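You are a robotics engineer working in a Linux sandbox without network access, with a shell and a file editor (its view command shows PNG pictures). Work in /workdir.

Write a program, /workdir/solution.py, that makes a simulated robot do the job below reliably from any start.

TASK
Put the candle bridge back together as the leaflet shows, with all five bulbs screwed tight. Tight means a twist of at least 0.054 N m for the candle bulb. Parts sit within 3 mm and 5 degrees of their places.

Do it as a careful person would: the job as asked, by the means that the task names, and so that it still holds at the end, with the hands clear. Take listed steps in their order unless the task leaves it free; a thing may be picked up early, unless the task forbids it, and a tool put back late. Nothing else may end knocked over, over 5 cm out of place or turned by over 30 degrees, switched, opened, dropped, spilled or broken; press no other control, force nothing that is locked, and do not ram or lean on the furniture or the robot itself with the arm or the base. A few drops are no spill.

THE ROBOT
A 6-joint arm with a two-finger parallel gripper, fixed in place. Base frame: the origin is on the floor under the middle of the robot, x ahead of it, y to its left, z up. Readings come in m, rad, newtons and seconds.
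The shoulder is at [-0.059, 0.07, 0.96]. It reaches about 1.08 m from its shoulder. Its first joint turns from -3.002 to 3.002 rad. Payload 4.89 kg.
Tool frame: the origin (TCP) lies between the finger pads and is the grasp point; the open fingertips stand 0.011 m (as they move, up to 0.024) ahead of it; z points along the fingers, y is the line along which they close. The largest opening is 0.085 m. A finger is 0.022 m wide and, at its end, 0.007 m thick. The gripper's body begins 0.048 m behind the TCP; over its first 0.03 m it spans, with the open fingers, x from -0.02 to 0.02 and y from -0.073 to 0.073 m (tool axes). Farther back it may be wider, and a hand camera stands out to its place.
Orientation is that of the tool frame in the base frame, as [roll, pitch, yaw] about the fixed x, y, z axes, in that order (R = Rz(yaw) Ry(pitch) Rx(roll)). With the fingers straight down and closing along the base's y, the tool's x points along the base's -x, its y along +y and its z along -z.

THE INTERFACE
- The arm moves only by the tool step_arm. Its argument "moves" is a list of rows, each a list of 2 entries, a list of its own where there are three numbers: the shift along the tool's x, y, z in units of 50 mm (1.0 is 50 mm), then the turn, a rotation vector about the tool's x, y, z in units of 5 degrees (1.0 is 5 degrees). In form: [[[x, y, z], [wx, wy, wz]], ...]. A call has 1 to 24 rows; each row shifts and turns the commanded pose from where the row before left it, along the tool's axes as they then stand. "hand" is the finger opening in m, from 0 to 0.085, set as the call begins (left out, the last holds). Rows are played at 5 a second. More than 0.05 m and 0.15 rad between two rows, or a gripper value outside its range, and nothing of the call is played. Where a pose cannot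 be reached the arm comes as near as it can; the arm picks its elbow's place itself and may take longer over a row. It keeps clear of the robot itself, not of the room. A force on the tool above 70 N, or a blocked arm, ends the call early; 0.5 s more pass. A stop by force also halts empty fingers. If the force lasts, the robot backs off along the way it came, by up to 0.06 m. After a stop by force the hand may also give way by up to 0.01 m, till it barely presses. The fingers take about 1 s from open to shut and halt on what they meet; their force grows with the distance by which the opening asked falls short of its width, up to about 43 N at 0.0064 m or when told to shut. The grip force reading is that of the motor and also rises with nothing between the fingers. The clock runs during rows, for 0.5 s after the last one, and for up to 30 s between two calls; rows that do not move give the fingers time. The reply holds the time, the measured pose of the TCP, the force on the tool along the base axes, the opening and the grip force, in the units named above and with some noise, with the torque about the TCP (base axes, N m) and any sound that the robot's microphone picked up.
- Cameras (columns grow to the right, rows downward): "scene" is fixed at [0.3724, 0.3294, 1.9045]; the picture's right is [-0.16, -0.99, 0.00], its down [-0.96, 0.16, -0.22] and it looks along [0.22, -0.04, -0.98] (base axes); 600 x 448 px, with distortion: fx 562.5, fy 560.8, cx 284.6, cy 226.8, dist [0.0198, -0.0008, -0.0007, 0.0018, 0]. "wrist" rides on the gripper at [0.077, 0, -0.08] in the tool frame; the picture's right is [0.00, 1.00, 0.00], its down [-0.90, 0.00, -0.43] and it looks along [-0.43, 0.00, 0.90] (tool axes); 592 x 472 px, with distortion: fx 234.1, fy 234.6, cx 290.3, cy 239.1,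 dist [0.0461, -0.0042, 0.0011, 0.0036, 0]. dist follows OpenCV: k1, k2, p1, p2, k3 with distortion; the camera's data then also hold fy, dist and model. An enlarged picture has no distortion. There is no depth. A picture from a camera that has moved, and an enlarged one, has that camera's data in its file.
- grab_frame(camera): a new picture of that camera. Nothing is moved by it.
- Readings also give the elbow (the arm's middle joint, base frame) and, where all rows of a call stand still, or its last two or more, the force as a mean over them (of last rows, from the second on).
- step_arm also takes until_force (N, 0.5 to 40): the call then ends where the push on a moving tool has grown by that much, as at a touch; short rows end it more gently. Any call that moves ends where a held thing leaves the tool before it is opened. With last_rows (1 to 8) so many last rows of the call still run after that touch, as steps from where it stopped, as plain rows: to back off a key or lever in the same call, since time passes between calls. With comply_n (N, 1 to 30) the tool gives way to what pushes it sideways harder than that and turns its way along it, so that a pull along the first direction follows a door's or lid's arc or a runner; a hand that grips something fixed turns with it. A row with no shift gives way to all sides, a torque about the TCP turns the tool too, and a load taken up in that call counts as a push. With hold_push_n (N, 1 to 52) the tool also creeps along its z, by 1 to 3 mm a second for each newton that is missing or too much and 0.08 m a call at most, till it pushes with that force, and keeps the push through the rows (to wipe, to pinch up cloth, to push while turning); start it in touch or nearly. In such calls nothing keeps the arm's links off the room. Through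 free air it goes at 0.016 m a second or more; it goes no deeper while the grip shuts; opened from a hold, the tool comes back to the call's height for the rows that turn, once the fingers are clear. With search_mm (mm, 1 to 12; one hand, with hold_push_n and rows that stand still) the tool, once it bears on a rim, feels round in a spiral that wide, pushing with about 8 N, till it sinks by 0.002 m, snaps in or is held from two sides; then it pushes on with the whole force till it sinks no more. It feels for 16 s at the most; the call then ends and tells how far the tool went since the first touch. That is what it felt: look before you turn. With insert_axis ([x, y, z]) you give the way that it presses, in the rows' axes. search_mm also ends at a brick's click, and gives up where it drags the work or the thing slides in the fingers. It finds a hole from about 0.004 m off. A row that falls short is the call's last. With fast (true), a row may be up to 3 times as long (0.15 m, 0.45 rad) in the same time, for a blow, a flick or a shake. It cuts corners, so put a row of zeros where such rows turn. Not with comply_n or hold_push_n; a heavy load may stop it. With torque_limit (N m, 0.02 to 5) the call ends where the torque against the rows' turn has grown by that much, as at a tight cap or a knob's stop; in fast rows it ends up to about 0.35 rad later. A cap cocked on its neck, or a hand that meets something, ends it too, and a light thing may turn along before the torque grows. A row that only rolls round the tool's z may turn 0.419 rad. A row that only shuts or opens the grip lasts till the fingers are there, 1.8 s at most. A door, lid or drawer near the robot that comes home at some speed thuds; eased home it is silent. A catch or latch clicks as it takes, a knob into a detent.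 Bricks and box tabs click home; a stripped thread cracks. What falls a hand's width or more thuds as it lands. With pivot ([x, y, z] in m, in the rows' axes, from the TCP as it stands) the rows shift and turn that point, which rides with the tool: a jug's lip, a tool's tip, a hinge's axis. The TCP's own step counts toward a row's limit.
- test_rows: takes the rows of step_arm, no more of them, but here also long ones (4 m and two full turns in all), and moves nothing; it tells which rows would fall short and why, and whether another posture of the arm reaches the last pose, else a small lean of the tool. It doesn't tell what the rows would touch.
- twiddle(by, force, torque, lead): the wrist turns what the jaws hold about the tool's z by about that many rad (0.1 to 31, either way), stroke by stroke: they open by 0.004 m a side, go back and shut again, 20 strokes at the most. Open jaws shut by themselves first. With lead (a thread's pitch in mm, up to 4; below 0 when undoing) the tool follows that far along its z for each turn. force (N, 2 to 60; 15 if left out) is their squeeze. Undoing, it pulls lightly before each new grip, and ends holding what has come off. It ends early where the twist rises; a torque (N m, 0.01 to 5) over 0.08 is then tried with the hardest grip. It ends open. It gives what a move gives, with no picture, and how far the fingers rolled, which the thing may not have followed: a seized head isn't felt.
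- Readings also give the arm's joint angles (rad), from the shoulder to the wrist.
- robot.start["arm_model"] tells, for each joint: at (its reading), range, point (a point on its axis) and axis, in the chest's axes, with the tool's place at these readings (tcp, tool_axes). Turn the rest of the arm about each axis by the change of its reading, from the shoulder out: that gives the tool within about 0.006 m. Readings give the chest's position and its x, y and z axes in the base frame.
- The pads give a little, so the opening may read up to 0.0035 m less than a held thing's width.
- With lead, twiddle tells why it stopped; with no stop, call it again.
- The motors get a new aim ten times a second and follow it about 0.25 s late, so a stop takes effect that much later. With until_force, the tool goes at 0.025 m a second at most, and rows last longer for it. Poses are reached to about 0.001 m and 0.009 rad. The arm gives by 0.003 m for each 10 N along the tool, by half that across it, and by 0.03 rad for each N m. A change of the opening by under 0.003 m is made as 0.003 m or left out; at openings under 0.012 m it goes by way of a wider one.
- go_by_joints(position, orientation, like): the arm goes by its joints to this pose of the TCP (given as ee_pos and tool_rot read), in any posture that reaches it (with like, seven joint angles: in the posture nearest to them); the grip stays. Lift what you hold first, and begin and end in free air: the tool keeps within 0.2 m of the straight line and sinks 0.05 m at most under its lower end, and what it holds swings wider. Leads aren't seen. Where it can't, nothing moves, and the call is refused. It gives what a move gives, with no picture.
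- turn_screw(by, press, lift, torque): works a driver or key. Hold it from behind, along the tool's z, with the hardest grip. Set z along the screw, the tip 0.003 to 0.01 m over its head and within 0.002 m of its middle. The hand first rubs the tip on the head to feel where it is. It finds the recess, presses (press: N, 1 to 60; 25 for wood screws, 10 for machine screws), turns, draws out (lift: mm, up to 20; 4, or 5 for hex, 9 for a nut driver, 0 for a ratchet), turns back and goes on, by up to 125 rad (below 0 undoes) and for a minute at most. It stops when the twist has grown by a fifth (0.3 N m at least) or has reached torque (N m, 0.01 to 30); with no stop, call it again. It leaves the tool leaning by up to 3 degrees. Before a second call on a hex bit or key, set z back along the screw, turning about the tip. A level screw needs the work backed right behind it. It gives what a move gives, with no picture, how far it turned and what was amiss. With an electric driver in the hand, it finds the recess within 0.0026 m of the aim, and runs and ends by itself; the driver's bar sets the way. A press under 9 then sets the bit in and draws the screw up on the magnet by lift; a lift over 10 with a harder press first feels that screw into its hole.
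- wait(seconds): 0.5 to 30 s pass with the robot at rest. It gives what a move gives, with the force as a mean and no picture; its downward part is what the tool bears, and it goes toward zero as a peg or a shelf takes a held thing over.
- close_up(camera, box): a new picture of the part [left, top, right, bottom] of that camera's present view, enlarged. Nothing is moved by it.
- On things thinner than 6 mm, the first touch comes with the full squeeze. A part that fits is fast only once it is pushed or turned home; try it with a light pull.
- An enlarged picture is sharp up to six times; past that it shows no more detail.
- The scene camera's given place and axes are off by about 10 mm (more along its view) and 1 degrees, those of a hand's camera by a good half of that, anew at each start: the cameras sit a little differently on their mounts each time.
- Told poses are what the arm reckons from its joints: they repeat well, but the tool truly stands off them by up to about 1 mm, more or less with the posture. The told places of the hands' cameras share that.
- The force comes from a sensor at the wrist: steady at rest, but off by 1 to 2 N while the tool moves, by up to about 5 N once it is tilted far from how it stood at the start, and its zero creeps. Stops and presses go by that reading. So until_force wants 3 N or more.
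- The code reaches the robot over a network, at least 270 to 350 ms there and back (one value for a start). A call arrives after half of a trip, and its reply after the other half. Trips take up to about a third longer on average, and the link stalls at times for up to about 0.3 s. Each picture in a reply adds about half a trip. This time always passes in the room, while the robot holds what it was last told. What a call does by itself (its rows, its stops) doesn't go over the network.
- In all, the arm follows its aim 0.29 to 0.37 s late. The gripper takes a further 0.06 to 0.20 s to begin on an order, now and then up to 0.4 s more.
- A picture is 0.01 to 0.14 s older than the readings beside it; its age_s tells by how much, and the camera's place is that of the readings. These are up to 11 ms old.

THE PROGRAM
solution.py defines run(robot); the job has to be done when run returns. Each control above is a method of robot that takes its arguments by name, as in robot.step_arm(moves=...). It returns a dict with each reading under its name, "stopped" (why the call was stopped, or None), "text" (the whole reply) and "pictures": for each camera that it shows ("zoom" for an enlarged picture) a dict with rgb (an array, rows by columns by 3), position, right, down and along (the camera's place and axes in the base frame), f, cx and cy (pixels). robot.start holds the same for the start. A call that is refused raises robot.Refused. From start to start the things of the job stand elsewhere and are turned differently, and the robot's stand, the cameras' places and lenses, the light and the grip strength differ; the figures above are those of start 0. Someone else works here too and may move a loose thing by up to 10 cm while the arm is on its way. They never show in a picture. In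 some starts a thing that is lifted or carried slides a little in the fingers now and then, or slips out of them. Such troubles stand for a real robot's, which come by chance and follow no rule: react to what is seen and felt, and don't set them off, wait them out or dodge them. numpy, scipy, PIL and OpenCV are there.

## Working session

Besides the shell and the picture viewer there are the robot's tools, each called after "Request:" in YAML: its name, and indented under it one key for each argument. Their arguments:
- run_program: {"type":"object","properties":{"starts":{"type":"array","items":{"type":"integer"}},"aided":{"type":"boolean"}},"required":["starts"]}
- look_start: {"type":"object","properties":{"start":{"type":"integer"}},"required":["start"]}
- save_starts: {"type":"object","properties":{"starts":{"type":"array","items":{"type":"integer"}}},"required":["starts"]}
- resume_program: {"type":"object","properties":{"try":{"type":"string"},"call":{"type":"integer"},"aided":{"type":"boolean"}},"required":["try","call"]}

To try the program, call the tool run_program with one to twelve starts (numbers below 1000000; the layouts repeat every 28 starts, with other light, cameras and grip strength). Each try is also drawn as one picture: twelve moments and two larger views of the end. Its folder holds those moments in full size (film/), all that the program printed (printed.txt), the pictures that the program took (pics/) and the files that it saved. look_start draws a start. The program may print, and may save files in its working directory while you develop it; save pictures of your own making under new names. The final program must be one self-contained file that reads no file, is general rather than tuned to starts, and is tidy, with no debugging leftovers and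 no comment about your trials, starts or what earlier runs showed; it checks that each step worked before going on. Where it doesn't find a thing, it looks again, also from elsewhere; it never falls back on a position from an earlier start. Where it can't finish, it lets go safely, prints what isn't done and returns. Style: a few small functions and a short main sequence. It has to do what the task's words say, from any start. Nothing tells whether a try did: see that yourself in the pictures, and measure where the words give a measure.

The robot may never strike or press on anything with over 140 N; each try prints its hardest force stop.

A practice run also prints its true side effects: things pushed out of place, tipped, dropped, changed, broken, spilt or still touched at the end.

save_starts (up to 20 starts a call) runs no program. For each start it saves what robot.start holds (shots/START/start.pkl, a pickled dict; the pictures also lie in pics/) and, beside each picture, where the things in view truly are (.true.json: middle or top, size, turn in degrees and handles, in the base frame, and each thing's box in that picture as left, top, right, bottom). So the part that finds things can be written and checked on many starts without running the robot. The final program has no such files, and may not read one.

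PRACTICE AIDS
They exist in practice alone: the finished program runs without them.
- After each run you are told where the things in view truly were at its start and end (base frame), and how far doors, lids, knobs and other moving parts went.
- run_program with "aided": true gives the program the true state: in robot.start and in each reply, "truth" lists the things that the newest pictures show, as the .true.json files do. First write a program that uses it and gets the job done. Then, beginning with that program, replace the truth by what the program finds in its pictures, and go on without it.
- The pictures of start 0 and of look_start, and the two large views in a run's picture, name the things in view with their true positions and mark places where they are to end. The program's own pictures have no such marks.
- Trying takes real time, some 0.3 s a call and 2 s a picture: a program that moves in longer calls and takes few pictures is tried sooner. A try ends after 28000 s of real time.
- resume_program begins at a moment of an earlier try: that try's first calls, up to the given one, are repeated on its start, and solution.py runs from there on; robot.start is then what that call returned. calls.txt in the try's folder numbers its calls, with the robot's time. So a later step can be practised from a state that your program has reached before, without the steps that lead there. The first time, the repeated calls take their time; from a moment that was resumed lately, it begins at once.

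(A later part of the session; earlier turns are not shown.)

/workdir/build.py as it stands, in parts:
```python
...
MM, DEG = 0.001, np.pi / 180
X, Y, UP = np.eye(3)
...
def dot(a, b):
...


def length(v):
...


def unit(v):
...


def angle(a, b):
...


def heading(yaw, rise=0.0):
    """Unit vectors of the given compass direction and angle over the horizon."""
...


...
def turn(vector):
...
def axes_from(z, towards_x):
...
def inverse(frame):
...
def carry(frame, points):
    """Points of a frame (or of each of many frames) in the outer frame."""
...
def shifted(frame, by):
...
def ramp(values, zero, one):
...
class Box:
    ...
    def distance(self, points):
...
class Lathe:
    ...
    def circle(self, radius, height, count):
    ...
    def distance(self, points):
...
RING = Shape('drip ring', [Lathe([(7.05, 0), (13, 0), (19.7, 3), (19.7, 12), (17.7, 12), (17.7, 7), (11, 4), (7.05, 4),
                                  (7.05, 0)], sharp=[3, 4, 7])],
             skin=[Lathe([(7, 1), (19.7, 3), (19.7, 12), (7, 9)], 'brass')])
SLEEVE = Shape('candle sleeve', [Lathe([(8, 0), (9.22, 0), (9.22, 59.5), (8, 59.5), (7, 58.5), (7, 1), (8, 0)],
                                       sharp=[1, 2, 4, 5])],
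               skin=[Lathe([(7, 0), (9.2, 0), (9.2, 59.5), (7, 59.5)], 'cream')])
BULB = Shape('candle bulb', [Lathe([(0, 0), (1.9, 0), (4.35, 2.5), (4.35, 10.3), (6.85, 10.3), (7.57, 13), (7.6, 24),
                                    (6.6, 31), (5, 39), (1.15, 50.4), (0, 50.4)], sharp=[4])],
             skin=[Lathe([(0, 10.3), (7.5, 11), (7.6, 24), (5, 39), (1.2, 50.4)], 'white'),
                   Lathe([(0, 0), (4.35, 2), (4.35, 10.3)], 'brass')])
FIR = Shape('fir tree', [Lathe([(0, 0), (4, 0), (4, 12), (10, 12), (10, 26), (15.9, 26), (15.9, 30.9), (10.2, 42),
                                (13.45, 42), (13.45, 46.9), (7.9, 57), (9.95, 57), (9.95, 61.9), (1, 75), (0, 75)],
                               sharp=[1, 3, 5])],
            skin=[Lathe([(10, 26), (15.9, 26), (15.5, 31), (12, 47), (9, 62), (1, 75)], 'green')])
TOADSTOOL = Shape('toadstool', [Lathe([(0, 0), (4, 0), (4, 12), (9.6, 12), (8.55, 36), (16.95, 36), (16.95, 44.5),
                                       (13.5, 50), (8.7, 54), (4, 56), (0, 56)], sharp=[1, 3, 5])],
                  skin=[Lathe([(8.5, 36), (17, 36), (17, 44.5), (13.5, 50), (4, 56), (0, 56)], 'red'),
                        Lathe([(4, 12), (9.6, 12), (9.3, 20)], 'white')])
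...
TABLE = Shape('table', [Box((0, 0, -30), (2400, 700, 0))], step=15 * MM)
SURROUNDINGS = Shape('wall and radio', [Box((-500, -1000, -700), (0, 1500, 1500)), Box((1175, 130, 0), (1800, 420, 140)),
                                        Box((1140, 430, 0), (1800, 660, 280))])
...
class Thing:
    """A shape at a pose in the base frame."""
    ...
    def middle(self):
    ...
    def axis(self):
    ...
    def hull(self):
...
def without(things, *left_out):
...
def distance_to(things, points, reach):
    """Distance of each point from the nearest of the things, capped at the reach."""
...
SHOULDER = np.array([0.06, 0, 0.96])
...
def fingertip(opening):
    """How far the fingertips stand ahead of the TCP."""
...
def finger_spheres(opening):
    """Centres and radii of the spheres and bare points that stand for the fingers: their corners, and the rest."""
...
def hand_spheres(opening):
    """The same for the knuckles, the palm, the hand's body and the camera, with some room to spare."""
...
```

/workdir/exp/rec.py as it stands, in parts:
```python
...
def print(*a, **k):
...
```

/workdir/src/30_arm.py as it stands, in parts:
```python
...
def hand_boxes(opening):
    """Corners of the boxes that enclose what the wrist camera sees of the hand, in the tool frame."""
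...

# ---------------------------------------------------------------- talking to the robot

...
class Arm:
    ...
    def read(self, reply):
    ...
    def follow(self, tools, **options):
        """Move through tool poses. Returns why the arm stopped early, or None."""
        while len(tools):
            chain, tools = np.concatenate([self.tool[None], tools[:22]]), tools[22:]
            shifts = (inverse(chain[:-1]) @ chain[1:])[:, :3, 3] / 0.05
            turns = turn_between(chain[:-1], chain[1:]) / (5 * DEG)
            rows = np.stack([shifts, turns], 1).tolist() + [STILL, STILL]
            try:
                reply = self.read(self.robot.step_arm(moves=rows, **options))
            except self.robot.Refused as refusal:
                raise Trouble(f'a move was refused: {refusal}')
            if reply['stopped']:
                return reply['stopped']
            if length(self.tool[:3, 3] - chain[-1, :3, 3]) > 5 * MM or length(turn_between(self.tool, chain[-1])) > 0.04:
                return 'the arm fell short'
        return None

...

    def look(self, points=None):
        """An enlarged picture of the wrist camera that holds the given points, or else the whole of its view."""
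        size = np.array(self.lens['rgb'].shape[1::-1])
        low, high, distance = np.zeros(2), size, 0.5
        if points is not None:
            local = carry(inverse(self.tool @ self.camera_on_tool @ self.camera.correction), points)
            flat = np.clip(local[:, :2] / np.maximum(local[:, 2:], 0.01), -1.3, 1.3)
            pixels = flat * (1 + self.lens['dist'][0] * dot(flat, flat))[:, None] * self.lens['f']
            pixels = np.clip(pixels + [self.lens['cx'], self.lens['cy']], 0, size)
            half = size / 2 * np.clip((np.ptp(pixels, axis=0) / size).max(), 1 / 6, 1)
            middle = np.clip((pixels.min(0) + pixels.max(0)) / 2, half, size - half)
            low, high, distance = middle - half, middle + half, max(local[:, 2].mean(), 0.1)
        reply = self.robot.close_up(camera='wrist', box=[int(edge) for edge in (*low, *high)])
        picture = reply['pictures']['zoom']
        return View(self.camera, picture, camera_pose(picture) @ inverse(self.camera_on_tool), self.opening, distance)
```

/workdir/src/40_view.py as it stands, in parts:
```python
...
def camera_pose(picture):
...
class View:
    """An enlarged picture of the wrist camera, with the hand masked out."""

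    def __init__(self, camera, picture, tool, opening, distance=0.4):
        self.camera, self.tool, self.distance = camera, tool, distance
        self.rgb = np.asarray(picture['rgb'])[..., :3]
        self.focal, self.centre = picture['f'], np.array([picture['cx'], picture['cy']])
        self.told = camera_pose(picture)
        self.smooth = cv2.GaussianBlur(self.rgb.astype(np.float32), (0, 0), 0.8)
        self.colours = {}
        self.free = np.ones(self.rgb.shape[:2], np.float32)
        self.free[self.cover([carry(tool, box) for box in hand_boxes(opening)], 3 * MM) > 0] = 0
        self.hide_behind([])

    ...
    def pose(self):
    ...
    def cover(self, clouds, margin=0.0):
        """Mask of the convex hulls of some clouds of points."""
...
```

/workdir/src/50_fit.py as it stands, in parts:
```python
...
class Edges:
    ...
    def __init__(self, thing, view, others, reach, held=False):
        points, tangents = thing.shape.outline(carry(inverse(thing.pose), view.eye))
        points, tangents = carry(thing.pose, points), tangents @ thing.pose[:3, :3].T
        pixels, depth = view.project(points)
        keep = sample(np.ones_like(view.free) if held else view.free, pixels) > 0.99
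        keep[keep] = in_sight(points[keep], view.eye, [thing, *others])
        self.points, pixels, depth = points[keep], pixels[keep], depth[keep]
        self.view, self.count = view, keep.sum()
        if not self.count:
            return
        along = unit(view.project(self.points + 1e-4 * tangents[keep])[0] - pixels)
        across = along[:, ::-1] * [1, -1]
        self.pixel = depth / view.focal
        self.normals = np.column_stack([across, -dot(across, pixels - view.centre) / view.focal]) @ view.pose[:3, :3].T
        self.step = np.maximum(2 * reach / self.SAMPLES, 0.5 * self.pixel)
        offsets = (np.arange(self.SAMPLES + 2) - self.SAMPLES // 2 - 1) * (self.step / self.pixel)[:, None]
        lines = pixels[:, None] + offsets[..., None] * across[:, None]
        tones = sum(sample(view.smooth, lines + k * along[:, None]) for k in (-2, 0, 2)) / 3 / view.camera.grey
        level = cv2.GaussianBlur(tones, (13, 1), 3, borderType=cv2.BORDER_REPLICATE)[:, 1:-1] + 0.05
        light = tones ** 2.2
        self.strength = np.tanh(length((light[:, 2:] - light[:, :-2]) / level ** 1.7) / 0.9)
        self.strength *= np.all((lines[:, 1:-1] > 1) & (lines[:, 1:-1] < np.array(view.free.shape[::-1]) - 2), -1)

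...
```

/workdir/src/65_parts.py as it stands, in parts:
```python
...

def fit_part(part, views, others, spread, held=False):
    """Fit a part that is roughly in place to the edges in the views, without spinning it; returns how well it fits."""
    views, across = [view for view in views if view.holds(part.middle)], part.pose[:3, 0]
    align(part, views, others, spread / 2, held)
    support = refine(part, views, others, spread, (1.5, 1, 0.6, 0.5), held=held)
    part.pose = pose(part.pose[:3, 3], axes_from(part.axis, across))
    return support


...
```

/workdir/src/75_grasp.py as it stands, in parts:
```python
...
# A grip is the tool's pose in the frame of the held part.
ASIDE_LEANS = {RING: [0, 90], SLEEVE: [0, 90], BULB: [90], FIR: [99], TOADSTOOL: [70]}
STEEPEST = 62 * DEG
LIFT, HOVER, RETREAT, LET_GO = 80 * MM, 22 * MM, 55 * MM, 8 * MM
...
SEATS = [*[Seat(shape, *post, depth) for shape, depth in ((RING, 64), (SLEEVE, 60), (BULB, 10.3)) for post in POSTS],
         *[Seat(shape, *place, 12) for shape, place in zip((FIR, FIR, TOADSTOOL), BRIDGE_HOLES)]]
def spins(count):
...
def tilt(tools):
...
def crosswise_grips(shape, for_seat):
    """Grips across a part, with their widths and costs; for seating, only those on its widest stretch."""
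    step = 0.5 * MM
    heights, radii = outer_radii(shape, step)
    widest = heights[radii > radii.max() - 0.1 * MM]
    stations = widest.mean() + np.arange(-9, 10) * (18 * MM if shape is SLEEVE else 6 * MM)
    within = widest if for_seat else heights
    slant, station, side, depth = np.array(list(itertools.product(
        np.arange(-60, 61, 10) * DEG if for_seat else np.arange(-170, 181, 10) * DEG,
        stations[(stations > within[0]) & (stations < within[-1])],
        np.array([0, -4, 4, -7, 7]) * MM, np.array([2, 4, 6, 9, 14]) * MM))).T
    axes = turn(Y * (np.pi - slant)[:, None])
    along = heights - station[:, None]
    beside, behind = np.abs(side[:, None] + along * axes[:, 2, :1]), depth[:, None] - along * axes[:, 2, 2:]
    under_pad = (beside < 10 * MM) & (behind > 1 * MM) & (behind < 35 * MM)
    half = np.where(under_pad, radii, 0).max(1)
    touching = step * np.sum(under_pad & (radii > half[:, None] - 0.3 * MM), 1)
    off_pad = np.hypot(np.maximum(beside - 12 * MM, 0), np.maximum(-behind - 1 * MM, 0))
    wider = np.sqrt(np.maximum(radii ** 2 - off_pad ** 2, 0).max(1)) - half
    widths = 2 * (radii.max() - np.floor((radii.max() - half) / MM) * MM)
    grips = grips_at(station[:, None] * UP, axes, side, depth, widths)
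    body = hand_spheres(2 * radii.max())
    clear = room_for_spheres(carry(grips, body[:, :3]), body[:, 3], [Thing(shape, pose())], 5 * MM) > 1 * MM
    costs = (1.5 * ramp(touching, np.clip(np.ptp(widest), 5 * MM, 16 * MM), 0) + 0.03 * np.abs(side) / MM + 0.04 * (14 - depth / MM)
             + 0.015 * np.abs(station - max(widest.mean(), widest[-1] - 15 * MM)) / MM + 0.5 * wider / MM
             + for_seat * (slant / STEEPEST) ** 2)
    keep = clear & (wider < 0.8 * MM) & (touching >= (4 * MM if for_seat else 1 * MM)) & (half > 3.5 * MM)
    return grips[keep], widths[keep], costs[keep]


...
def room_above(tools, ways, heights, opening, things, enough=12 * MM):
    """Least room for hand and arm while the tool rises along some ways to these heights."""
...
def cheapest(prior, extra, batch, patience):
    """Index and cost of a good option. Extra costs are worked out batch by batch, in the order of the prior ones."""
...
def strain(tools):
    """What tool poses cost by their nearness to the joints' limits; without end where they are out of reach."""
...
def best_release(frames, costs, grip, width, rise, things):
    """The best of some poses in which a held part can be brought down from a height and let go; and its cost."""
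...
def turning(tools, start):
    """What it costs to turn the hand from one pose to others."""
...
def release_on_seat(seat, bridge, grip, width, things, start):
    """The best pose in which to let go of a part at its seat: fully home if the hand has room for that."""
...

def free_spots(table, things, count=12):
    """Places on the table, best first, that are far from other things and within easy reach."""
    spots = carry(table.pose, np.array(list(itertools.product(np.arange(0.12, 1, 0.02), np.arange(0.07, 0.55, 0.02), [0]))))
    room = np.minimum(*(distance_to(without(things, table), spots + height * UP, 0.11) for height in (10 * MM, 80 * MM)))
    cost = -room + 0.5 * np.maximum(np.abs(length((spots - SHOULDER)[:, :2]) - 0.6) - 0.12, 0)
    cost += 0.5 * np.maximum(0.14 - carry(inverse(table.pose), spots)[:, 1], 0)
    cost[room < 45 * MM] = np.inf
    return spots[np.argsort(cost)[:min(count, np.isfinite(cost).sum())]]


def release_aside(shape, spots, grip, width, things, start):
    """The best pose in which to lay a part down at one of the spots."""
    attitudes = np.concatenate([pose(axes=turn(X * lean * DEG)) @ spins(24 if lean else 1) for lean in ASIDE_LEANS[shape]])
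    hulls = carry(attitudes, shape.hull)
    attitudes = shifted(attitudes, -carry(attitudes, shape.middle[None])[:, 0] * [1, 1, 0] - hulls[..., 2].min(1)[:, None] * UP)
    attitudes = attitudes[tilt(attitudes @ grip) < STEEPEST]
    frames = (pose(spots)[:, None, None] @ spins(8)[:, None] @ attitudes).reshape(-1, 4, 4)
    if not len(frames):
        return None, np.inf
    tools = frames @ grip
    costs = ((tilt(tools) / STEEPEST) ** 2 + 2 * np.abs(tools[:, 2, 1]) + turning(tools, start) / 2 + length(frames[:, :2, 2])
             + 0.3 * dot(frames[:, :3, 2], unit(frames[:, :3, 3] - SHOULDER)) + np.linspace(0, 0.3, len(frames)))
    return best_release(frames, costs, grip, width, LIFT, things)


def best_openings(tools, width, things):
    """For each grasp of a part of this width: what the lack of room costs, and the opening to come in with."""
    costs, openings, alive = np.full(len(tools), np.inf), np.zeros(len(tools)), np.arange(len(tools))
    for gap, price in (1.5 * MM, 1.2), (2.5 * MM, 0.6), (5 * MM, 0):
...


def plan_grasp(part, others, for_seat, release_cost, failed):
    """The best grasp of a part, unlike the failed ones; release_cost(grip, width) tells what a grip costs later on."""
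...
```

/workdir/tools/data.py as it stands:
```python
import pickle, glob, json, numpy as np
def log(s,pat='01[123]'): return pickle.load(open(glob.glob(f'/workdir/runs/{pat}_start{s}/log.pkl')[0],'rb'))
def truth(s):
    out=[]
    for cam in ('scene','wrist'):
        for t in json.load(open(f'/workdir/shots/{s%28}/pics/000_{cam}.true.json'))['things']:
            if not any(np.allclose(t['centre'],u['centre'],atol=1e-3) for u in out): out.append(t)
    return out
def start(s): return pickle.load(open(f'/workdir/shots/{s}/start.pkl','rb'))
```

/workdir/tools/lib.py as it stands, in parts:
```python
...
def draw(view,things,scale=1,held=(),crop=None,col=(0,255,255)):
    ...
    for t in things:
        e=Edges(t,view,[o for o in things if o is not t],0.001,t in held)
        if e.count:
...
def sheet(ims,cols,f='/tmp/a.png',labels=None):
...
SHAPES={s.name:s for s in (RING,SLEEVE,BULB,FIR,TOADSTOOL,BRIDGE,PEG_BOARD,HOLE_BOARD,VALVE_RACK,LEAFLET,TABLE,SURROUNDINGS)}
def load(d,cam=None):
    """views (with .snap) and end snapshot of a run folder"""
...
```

View /workdir/start0/pics/000_scene.png

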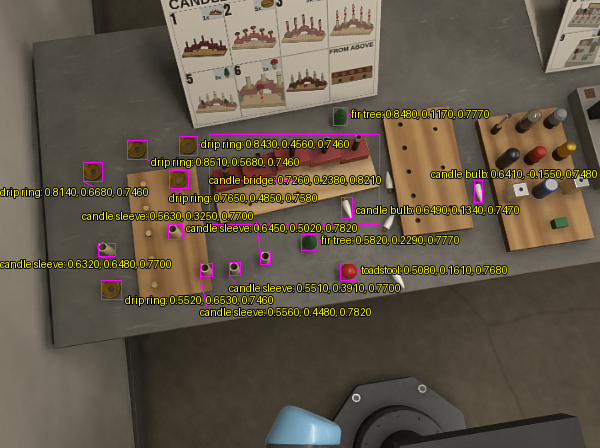

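```bash
cd /workdir; for s in 0 9 21 23; do echo "== $s"; grep -h " held " runs/018_start$s/notes.txt | awk '{printf "%s %s %s %s %s %s %s | ", $1,$4,$9,$10,$11,$12,$13} END{print ""}'; done | cut -c1-2600; sed -n 1,40p runs/018_start9/notes.txt
```

```text
== 0
v18 <ring 0.94 (-1.60 0.20 -0.82) 1.31 | v24 <ring 0.86 (-0.52 1.38 -0.14) 0.77 | v30 <ring 0.90 (-1.10 0.60 -0.15) 0.27 | v36 <ring 0.86 (0.04 1.28 0.16) 0.27 | v68 <sleeve 0.65 (1.16 1.01 -2.25) 2.59 | v74 <sleeve 0.81 (-0.23 0.27 0.16) 0.63 | v80 <sleeve 0.94 (0.19 0.92 -0.28) 0.60 | v82 <sleeve 0.79 (-0.25 -1.89 -0.29) 0.14 | v84 <sleeve 0.80 (-0.64 -1.85 -0.62) 0.10 | v86 <sleeve 0.76 (-0.67 -1.82 0.45) 0.20 | v88 <sleeve 0.62 (10.09 -0.99 -8.27) 2.59 | v90 <sleeve 0.55 (-1.53 -1.46 0.52) 1.18 | v96 <sleeve 0.76 (0.24 0.23 -0.44) 0.36 | v130 <bulb 0.91 (-1.84 0.78 -0.68) 0.28 | v138 <bulb 1.00 (2.45 0.68 -0.47) 2.62 | v152 <bulb 0.99 (-0.20 -0.91 -0.04) 1.83 | v163 <bulb 1.00 (0.02 -0.50 2.87) 2.17 | v174 <bulb 0.90 (-2.75 -1.20 4.80) 1.93 | v182 <tree 0.87 (0.56 1.19 -0.88) 1.31 | v184 <tree 0.81 (-0.07 0.06 -0.41) 0.17 | v186 <tree 0.85 (-0.09 -0.05 -0.16) 0.07 | v188 <tree 0.84 (-0.24 -0.26 0.31) 0.08 | 
== 9
v18 <ring 0.85 (0.36 -0.57 -0.15) 0.35 | v24 <ring 0.89 (-1.27 -1.46 -0.31) 0.83 | v30 <ring 0.85 (2.27 0.57 -0.11) 0.08 | v36 <ring 0.91 (1.11 0.59 -0.00) 0.51 | v42 <ring 0.88 (-0.44 0.96 -0.11) 0.43 | v48 <sleeve 0.88 (0.33 -0.73 -0.42) 0.20 | v54 <sleeve 0.87 (0.60 -1.00 -0.44) 0.14 | v56 <sleeve 0.89 (-0.47 0.10 0.24) 0.06 | v62 <sleeve 0.92 (0.25 -0.13 -0.61) 0.12 | v68 <sleeve 0.87 (0.58 -0.40 -0.42) 0.09 | v70 <sleeve 0.89 (0.24 0.26 0.31) 0.55 | v76 <sleeve 0.86 (-0.43 -0.18 1.92) 1.42 | v78 <sleeve 0.87 (-0.52 -0.38 1.56) 0.78 | v84 <bulb 0.96 (-0.89 0.47 -0.66) 1.81 | v92 <bulb 0.96 (-0.27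 1.03 0.03) 0.69 | v103 <bulb 0.97 (2.40 -2.10 0.02) 0.75 | v105 <bulb 0.98 (1.96 -1.97 1.69) 0.13 | v107 <bulb 0.83 (4.83 -0.91 -5.73) 1.87 | 
== 21
v18 <ring 0.96 (0.24 1.33 0.09) 0.56 | v24 <ring 0.87 (-0.24 0.39 0.46) 0.39 | v30 <ring 0.74 (1.80 -0.57 -1.83) 1.92 | v39 <ring 0.85 (0.12 1.89 0.16) 1.63 | v41 <ring 0.83 (0.50 1.35 -0.13) 0.26 | v55 <ring 0.89 (-0.08 -0.29 0.01) 0.42 | v61 <sleeve 0.89 (0.12 -1.00 -0.25) 0.29 | v67 <sleeve 0.85 (0.00 0.47 0.27) 0.70 | v73 <sleeve 0.70 (0.98 0.22 -0.97) 2.15 | v75 <sleeve 0.68 (3.37 0.54 -4.33) 3.36 | v77 <sleeve 0.90 (-4.07 0.45 6.02) 6.14 | v83 <sleeve 0.83 (-0.14 0.13 0.38) 0.12 | v85 <sleeve 0.82 (1.56 0.70 0.13) 0.09 | v91 <sleeve 0.89 (0.01 -0.67 0.54) 0.43 | v100 <bulb 0.87 (5.00 0.64 -4.90) 1.07 | v102 <bulb 0.94 (1.34 -0.25 0.52) 0.15 | v104 <bulb 0.90 (0.51 0.78 -0.03) 0.17 | v106 <bulb 0.84 (2.24 0.85 0.53) 0.66 | 
== 23
v18 <ring 0.93 (-1.82 -0.53 0.41) 0.56 | v24 <ring 0.84 (-0.23 -0.22 0.33) 0.58 | v30 <ring 0.86 (0.11 -0.99 -0.30) 0.31 | v36 <ring 0.82 (0.03 -0.98 0.22) 0.45 | v42 <ring 0.88 (0.02 1.51 0.01) 1.13 | v44 <ring 0.89 (-0.23 2.27 0.09) 0.33 | v50 <sleeve 0.89 (-0.05 -0.60 0.22) 0.41 | v56 <sleeve 0.63 (3.61 -0.10 -4.83) 2.51 | v62 <sleeve 0.89 (-0.54 -0.59 0.39) 0.49 | v64 <sleeve 0.84 (0.12 -0.13 0.28) 0.02 | v70 <sleeve 0.54 (-0.79 -0.27 0.40) 2.14 | v76 <sleeve 0.98 (-0.90 -1.15 3.32) 0.75 | v82 <bulb 0.70 (-0.75 0.27 -2.02) 4.55 | v84 <bulb 0.87 (4.59 -0.83 -2.62) 4.95 | v86 <bulb 0.83 (0.86 -0.30 -0.08) 1.80 | v88 <bulb 0.96 (-0.57 0.14 -1.87) 2.12 | v90 <bulb 0.89 (1.07 0.07 3.15) 2.54 | v92 <bulb 0.91 (-2.30 0.14 2.89) 1.34 | v100 <bulb 0.78 (2.58 -0.60 -1.60) 4.00 | v105 <bulb 0.79 (-0.69 0.19 0.96) 3.58 | v152 <tree 0.69 (1.14 1.46 -0.98) 0.24 | v154 <tree 0.62 (0.27 2.03 -0.44) 0.44 |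 v156 <tree 0.65 (0.37 1.89 -0.55) 0.23 | v158 <tree 0.67 (-0.01 1.90 -0.27) 0.31 | 
v16 c37 inspect <ring [773 608 746] t1> [<ring [771 607 747] t0>] []
v16 c37 plan cost 1.6 tilt 10/10 w 39.4+5.0
v17 c39 pre <ring [772 607 747] t0> 0.82 (0.23 -0.33 0.00)
v17 c41 grip None 0.52 39.40 39.40 (0.30 -0.40 0.60)
v18 c44 held <ring [638 420 877] t1> 0.85 (0.36 -0.57 -0.15) 0.35
v19 c45 bridge <bridge [606 280 823] t0> 0.73 (-1.02 -0.53 0.10)
v19 c47 insert (0.18 -0.08 3.15) None 59.35 60.00 (-0.30 -0.50 0.10)
v20 c50 bridge <bridge [606 281 823] t0> 0.74 (-0.81 -0.42 0.08)
v20 c50 sits <ring [637 420 792] t0> 0.97 (0.46 -0.03 0.76) 0.27
v22 c54 inspect <ring [709 330 747] t0> [<ring [708 330 746] t0>] []
v22 c54 plan cost 1.4 tilt 0/0 w 39.4+5.0
v23 c57 pre <ring [708 331 746] t0> 0.85 (0.00 0.71 0.00)
v23 c59 grip None 0.59 39.40 39.40 (-0.30 -0.40 -0.10)
v24 c62 held <ring [638 141 878] t1> 0.89 (-1.27 -1.46 -0.31) 0.83
v25 c63 bridge <bridge [607 280 824] t0> 0.80 (0.54 -0.49 0.11)
v25 c65 insert (-0.08 0.13 1.97) None 60.03 60.00 (-0.20 -0.20 -0.20)
v26 c68 bridge <bridge [608 280 824] t0> 0.80 (1.11 -0.66 0.19)
v26 c68 sits <ring [638 140 792] t1> 0.91 (0.49 0.10 0.64) 0.46
v28 c72 inspect <ring [391 525 746] t0> [<ring [390 524 747] t0>] []
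v28 c72 plan cost 1.4 tilt 0/0 w 39.4+5.0
v29 c74 pre <ring [389 524 747] t0> 0.91 (-0.60 0.04 0.00)
v29 c76 grip None 0.27 38.60 39.40 (0.10 -0.20 -0.90)
v30 c79 held <ring [637 353 905] t1> 0.85 (2.27 0.57 -0.11) 0.08
v31 c80 bridge <bridge [606 281 824] t0> 0.85 (-0.06 0.30 0.39)
v31 c82 insert (0.28 0.23 2.93) stopped in row 16: FORCE 39.37 64.00 (0.30 -3.90 -1.60)
v32 c85 bridge <bridge [606 281 824] t0> 0.88 (0.10 0.21 0.49)
v32 c85 sits <ring [636 351 819] t1> 0.84 (-0.48 -0.12 -0.21) 1.03
v34 c89 inspect <ring [638 585 758] t1> [<ring [637 585 759] t0> <sleeve [585 600 783] t0>] []
v34 c89 plan cost 1.4 tilt 0/0 w 39.4+5.0
v35 c91 pre <ring [636 585 759] t0> 0.84 (-0.19 -0.48 0.00)
v35 c93 grip None 0.58 39.40 39.40 (0.20 -0.80 2.60)
v36 c96 held <ring [636 212 905] t1> 0.91 (1.11 0.59 -0.00) 0.51
v37 c97 bridge <bridge [606 281 824] t0> 0.79 (0.40 -0.50 0.28)
v37 c99 insert (0.48 -0.10 3.34) None 63.06 64.00 (0.90 -0.90 1.60)
v38 c102 bridge <bridge [607 281 823] t0> 0.78 (0.75 -0.22 0.06)
v38 c102 sits <ring [637 211 819] t1> 0.94 (0.30 0.23 0.49) 0.67
v40 c106 inspect <ring [469 283 746] t0> [<ring [469 283 746] t0> <bulb [489 240 748] t90>] []
v40 c106 plan cost 1.3 tilt 0/0 w 39.4+5.0
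v41 c108 pre <ring [469 283 746] t0> 0.90 (0.06 -0.05 0.00)
v41 c110 grip None 0.71 39.40 39.40 (0.10 -0.60 0.00)
```

```bash
cd /workdir; python3 - <<'P'
import re
def sub(f,a,b,n=1):
    s=open(f).read(); assert s.count(a)>=1,(f,a); open(f,'w').write(s.replace(a,b) if n==0 else s.replace(a,b,n))
sub('src/30_arm.py','''# ---------------------------------------------------------------- talking''','''def eased(start, tools):
    """The tool poses, ending in two short steps, which the arm follows more exactly than a long one."""
    last = np.diff(np.concatenate([start[None], tools])[-2:, :3, 3], axis=0)[0]
    if length(last) < 6.6 * MM:
        return tools
    return np.concatenate([tools[:-1], shifted(tools[-1], np.array([-4.4, -2.2, 0])[:, None] * MM * unit(last))])


# ---------------------------------------------------------------- talking''')
sub('src/30_arm.py','''        while len(tools):
            chain''','''        tools = eased(self.tool, tools)
        while len(tools):
            chain''')
sub('src/30_arm.py','''    def look(self, points=None):''','''    def look(self, points=None, hand_masked=True):''')
sub('src/30_arm.py','''        return View(self.camera, picture, camera_pose(picture) @ inverse(self.camera_on_tool), self.opening, distance)''',
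'''        axes = camera_pose(picture)[:3, :3] @ self.camera_on_tool[:3, :3].T
        tool = pose(self.tool[:3, 3], axes)
        picture = dict(picture, position=carry(tool, self.camera_on_tool[:3, 3]))
        return View(self.camera, picture, tool, self.opening if hand_masked else None, distance)''')
sub('src/40_view.py','''        self.free[self.cover([carry(tool, box) for box in hand_boxes(opening)], 3 * MM) > 0] = 0''','''        if opening is not None:
            self.free[self.cover([carry(tool, box) for box in hand_boxes(opening)], 3 * MM) > 0] = 0''')
sub('src/40_view.py','''with the hand masked out.''','''with the hand masked out if its opening is given.''')
sub('src/50_fit.py',', held=False','',0)
sub('src/50_fit.py',', held)',')',0)
sub('src/50_fit.py','np.ones_like(view.free) if held else view.free','view.free')
sub('src/65_parts.py',', held=False','',0)
sub('src/65_parts.py',', held)',')',0)
sub('src/65_parts.py',', held=held','',0)
sub('tools/lib.py',",0.001,t in held)",",0.001)")
P
cat >> tools/lib.py <<'E'
def topview(things,centre,half=0.12,px=440,tools=(),opening=0.02):
    im=np.full((px,px,3),60,np.uint8); f=lambda p:np.int32(np.column_stack([px/2-(p[:,1]-centre[1])*px/2/half,px/2-(p[:,0]-centre[0])*px/2/half])*16)
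    cols=dict(wood=(170,130,80),red=(170,40,40))
    P=[(carry(t.pose,p.hull),t,p) for t in things if t.shape not in(TABLE,SURROUNDINGS) for p in t.shape.pieces]
    for h,t,p in sorted(P,key=lambda a:a[0][:,2].max()):
        c={RING:(220,180,40),SLEEVE:(240,230,190),BULB:(255,255,255),FIR:(30,140,50),TOADSTOOL:(255,60,60)}.get(t.shape) or cols.get(p.colour,(120,120,160))
        H=cv2.convexHull(f(h)); cv2.fillConvexPoly(im,H,c,cv2.LINE_AA,4); cv2.polylines(im,[H],True,(0,0,0),1,cv2.LINE_AA,4)
        if t.shape is BULB: cv2.circle(im,tuple(f(t.pose[None,:3,3])[0]),40,(200,150,0),-1,cv2.LINE_AA,4)
    for T in tools:
        B=hand_boxes(opening)
        for b in B[:4]: cv2.polylines(im,[cv2.convexHull(f(carry(T,b)))],True,(0,255,255),1,cv2.LINE_AA,4)
    return im
E
cat > /tmp/t2.py <<'E'
exec(open('/workdir/tools/lib.py').read())
L=pickle.load(open('/tmp/lay.pkl','rb')); ims=[];lab=[]
for k,(fx,lo) in L.items():
    T=[Thing(SHAPES[n],p) for n,p in fx]; P=[Thing(SHAPES[n],p) for n,p in lo]
    c=np.mean([t.middle for t in T[:4]],0)
    ims.append(topview(T+P,c,0.5,480)); lab.append(k)
sheet(ims[:6],3,labels=lab)
E
python3 /tmp/t2.py
```

```text
(no output)
```

View /tmp/a.png

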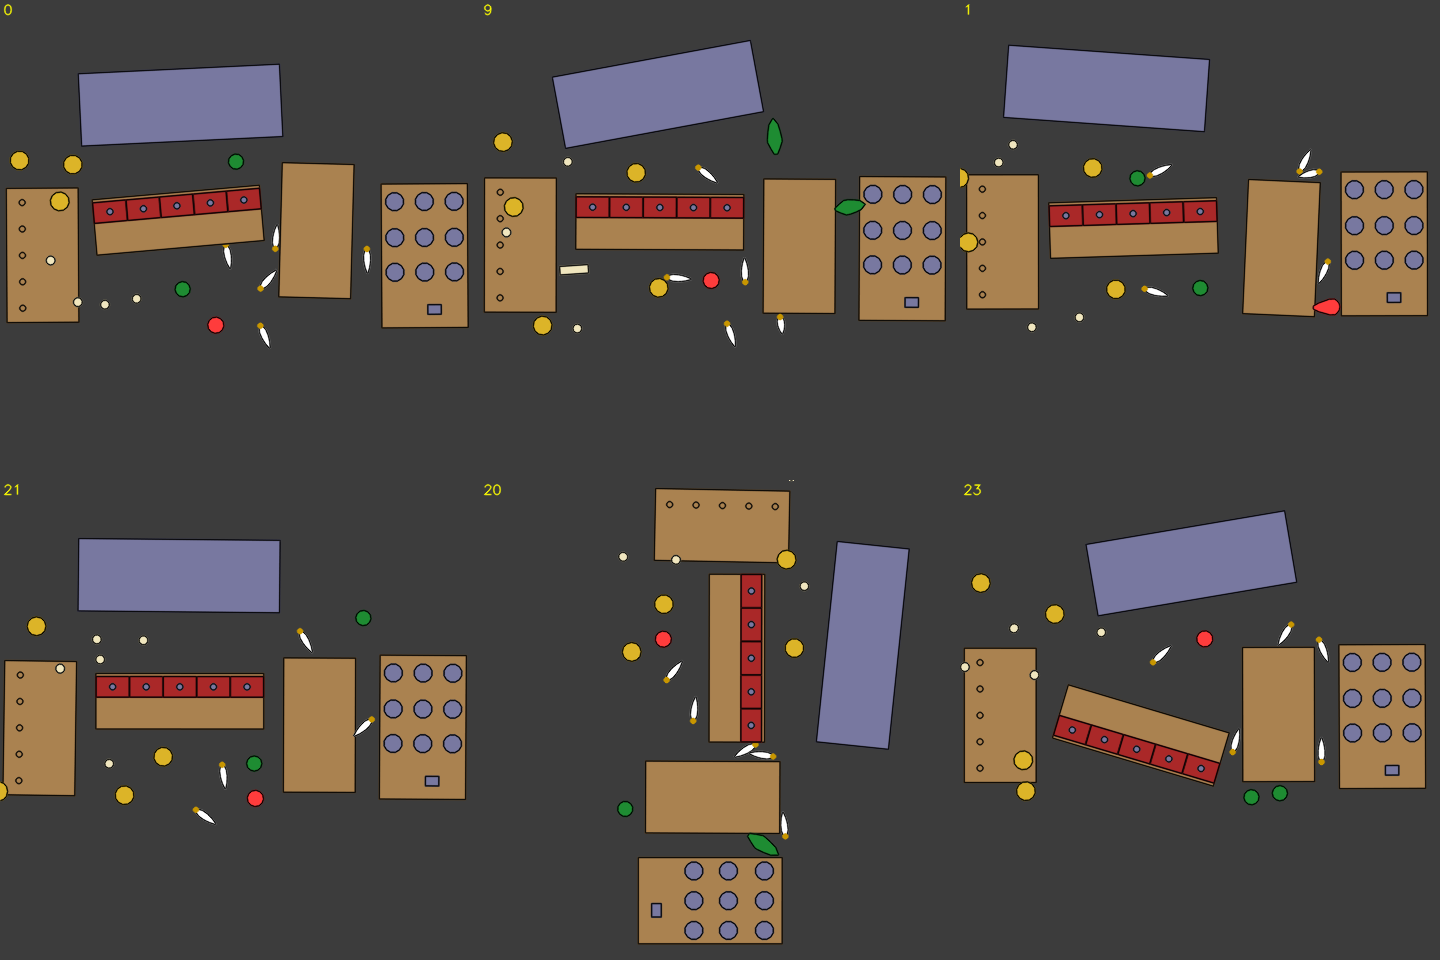

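```bash
cd /workdir; python3 - <<'P'
def sub(f,a,b):
    s=open(f).read(); assert s.count(a)==1,(f,a,s.count(a)); open(f,'w').write(s.replace(a,b))
def between(f,a,b,new):
    s=open(f).read(); i=s.index(a); j=s.index(b,i) if b else len(s); open(f,'w').write(s[:i]+new+s[j:])
g='src/75_grasp.py'
sub(g,"ASIDE_LEANS = {RING: [0, 90], SLEEVE: [0, 90], BULB: [90], FIR: [99], TOADSTOOL: [70]}\n","ASIDE_LEANS = {RING: [0], SLEEVE: [0, 90], BULB: [90], FIR: [99], TOADSTOOL: [70]}\n")
sub(g,"np.arange(-60, 61, 10) * DEG if for_seat else np.arange(-170, 181, 10) * DEG,","np.arange(*((-170, 181) if not for_seat else (-60, 61) if shape is RING else (-10, 61)), 10) * DEG,")
sub(g,"def free_spots(table, things, count=12):","def free_spots(table, things, count=6):")
between(g,"def release_aside(","def best_openings",'''def lowest_of_hand(tools, opening):
    """Height of the hand's lowest point in each tool pose."""
    spheres = np.vstack([finger_spheres(opening)[0], hand_spheres(opening)])
    return (carry(tools, spheres[:, :3])[..., 2] - spheres[:, 3]).min(-1)


def release_aside(shape, spots, grip, width, things, start):
    """The best pose in which to lay a part down at one of the spots: as it would rest, or else nearly so."""
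    leans = np.repeat(np.unique([*ASIDE_LEANS[shape], 0, 30, 45, 60, 75, 90]), 24)
    attitudes = pose(axes=turn(X * leans[:, None] * DEG)) @ np.tile(spins(24), (len(leans) // 24, 1, 1))
    lowest = carry(attitudes, shape.hull)[..., 2].min(1)
    drops = np.maximum(lowest - lowest_of_hand(attitudes @ grip, width + LET_GO) + 1.5 * MM, 0)
    attitudes = shifted(attitudes, (drops - lowest)[:, None] * UP - carry(attitudes, shape.middle[None])[:, 0] * [1, 1, 0])
    topples = np.minimum(np.abs(leans[:, None] - ASIDE_LEANS[shape]).min(1), np.where((leans == 0) & (shape is not BULB), 30, 90))
    tools = attitudes @ grip
    costs = (tilt(tools) / STEEPEST) ** 2 + 2 * np.abs(tools[:, 2, 1]) + drops / (3 * MM) + topples / 15
    chosen = np.argsort(np.where(tilt(tools) < STEEPEST, costs, np.inf))[:12]
    frames = (pose(spots)[:, None, None] @ spins(8)[:, None] @ attitudes[chosen]).reshape(-1, 4, 4)
    costs = (np.resize(costs[chosen], len(frames)) + turning(frames @ grip, start) / 2 + np.linspace(0, 0.3, len(frames))
             + 0.3 * dot(frames[:, :3, 2], unit(frames[:, :3, 3] - SHOULDER)))
    return best_release(frames, costs, grip, width, LIFT, things)


''')
open(g,'a').write('''

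def ways_out(part, table, solids, loose):
    """Directions in which a part can be pushed to an open place, how far that is, and what each costs."""
    edges = [np.arctan2(*solid.pose[1::-1, 0]) + np.arange(4) * np.pi / 2 for solid in solids if solid.distance(part.hull, 0.03).min() < 0.03]
    ways = heading(np.concatenate([*edges, np.arange(0, 360, 20) * DEG]))
    travels = np.arange(0, 0.36, 0.01)
    places = part.hull[::3] + ways[:, None, None] * travels[:, None, None]
    walls, crowd = (distance_to(things, places, 30 * MM).min(-1) for things in (solids, loose))
    inside = carry(inverse(table.pose), places)[..., :2]
    rims = np.minimum(inside.min((2, 3)), 0.6 - inside[..., 1].max(2))
    passable = np.cumprod(walls > np.minimum(walls[:, :1], 0) - 5 * MM, 1) > 0
    costs = (travels / 0.1 + 4 * ramp(np.minimum(walls, crowd), 28 * MM, 0) + 6 * ramp(rims, 0.12, 0.04)
             + 2 * np.maximum.accumulate(ramp(crowd, 0, -3 * MM), 1) + 3 * np.maximum.accumulate(ramp(walls, -1 * MM, -5 * MM), 1))
    costs[~passable | (travels < 25 * MM) | (rims < 0.04)] = np.inf
    return ways, travels[costs.argmin(1)], costs.min(1)


def plan_sweep(part, table, solids, loose, fixed):
    """First and last pose of the shut fingers for pushing a part out of a tight place."""
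    ways, travels, costs = ways_out(part, table, solids, loose)
    leans = np.vstack([[0, 0, 0], *[lean * DEG * heading(np.arange(4) * np.pi / 2) for lean in (12, 24)]])
    attitudes = (pose(axes=turn(leans))[:, None] @ spins(12) @ pose(axes=turn(np.pi * Y))).reshape(-1, 4, 4)
    tips = carry(attitudes, fingertip(0) * UP[None])[:, 0] * [1, 1, 0] + lowest_of_hand(attitudes, 0)[:, None] * UP
    way, attitude, side, back = np.array(list(itertools.product(
        np.argsort(costs)[:8], range(len(attitudes)), range(-12, 13, 4), (18, 24, 30, 38, 46)))).T
    foot = part.middle * [1, 1, 0] + (part.hull[:, 2].min() + 3 * MM) * UP
    starts = pose(foot + 0 * ways[way], axes_from(UP, ways[way])) @ shifted(
        attitudes[attitude], np.column_stack([-back, side, 0 * side]) * MM - tips[attitude])
    pushes = ways[way] * (travels[way] + (back - 15) * MM)[:, None]
    prior = (costs[way] + np.abs(side) / 8 + back / 60 + 2 * tilt(starts) + 0.5 * np.abs(attitudes[attitude, 1, 1])
             + strain(starts) + strain(shifted(starts, pushes)))

    def extra(some):
        room = room_above(starts[some], 0 * pushes[some] + UP, np.array([0, 6, 14, 25, 45, 80]) * MM, 0, [part, *loose, *fixed], 4 * MM)
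        free = np.flatnonzero(room > 1.5 * MM)
        room[free] = np.minimum(room[free], room_above(starts[some[free]], pushes[some[free]], np.linspace(1, 0.05, 14), 0, fixed, 4 * MM))
        return np.where(room > 1.5 * MM, ramp(room, 3 * MM, 1.5 * MM), np.inf)

    best, _ = cheapest(prior, extra, 200, 3)
    return None if best is None else (starts[best], shifted(starts[best], pushes[best]))
''')
P
cat > /tmp/t3.py <<'E'
exec(open('/workdir/tools/lib.py').read())
L=pickle.load(open('/tmp/lay.pkl','rb')); ims=[];lab=[]
start_tool=pose((0.5,0.2,1.0),turn(np.pi*Y))
for k,(fx,lo) in L.items():
    T=[Thing(SHAPES[n],p) for n,p in fx]; P=[Thing(SHAPES[n],p) for n,p in lo]
    for p in P:
        if distance_to(T[:4]+without(P,p),p.hull,0.03).min()>0.012 or p.shape in(RING,SLEEVE) and p.axis[2]>0.99: continue
        t=time.time(); others=T+without(P,p); seat=[s for s in SEATS if s.shape is p.shape][0]
        g=plan_grasp(p,others,True,lambda grip,w:release_on_seat(seat,T[0],grip,w,others,start_tool)[1],[])
        spots=free_spots(T[5],T+P)
        m=g or plan_grasp(p,others,False,lambda grip,w:release_aside(p.shape,spots,grip,w,others,start_tool)[1],[])
        t1=time.time()-t; sw=None
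        if not m:
            sw=plan_sweep(p,T[5],T[:5],without(P,p),T)
            ims.append(topview(T+P,p.middle,0.2,400,sw or (),0)); lab.append(k)
        print(k,p.shape.name,np.round(p.middle,3),'tilt %d'%(angle(p.axis,UP)/DEG),'seat' if g else 'move' if m else 'sweep' if sw else 'NONE','%.1f'%m.cost if m else '', '%.1fs %.1fs'%(t1,time.time()-t-t1), sw and '%d %d'%(tilt(sw[0])/DEG,length((sw[1]-sw[0])[:3,3])*1e3))
sheet(ims,4,labels=lab)
E
python3 /tmp/t3.py
```

```text
0 candle bulb [0.649 0.135 0.749] tilt 89 seat 2.9 0.2s 0.0s None
0 candle bulb [0.691 0.034 0.749] tilt 90 move 2.0 0.8s 0.0s None
0 candle bulb [0.602 0.05  0.749] tilt 89 seat 3.0 0.2s 0.0s None
9 fir tree [ 0.638 -0.116  0.764] tilt 53 seat 2.7 0.5s 0.0s None
9 candle sleeve [0.507 0.459 0.75 ] tilt 89 seat 2.2 0.1s 0.0s None
9 candle bulb [0.489 0.241 0.748] tilt 89 seat 2.4 0.1s 0.0s None
9 candle bulb [0.391 0.028 0.769] tilt 44 seat 1.2 0.1s 0.0s None
1 drip ring [0.689 0.612 0.753] tilt 23 seat 1.6 0.7s 0.0s None
1 drip ring [0.555 0.593 0.761] tilt 178 move 8.8 1.0s 0.0s None
1 toadstool [ 0.42  -0.154  0.766] tilt 70 seat 0.9 0.1s 0.0s None
1 candle bulb [ 0.725 -0.109  0.747] tilt 86 move 2.5 0.4s 0.0s None
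1 candle bulb [ 0.697 -0.117  0.746] tilt 119 move 4.6 1.7s 0.0s None
1 candle bulb [ 0.492 -0.147  0.751] tilt 76 sweep  2.1s 0.2s 11 293
21 drip ring [0.368 0.608 0.755] tilt 30 seat 1.7 0.7s 0.0s None
21 candle bulb [ 0.68  -0.033  0.748] tilt 89 seat 2.4 0.1s 0.0s None
21 candle bulb [ 0.501 -0.151  0.76 ] tilt 89 seat 2.7 0.2s 0.0s None
20 fir tree [-0.159  0.589  0.755] tilt 98 sweep  2.5s 0.4s 11 60
20 candle bulb [0.029 0.594 0.748] tilt 89 sweep  2.0s 0.4s 11 120
20 candle bulb [-0.116  0.547  0.749] tilt 88 move 3.0 0.9s 0.0s None
20 candle bulb [0.038 0.628 0.748] tilt 88 NONE  2.1s 0.6s None
23 drip ring [0.395 0.515 0.748] tilt 178 move 8.1 1.6s 0.0s None
23 fir tree [ 0.391 -0.014  0.779] tilt 0 seat 0.9 0.2s 0.0s None
23 candle bulb [0.501 0.078 0.749] tilt 89 move 2.6 1.2s 0.0s None
23 candle bulb [ 0.721 -0.024  0.747] tilt 86 seat 3.1 0.2s 0.0s None
23 candle bulb [ 0.688 -0.105  0.748] tilt 89 move 0.8 0.6s 0.0s None
23 candle bulb [ 0.481 -0.101  0.748] tilt 88 move 0.8 0.4s 0.0s None
10 fir tree [ 0.516 -0.044  0.789] tilt 0 seat 0.7 0.6s 0.0s None
10 candle bulb [ 0.634 -0.103  0.748] tilt 89 sweep  2.0s 0.1s 11 183
10 candle bulb [ 0.494 -0.098  0.748] tilt 90 sweep  1.9s 0.1s 11 82
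```

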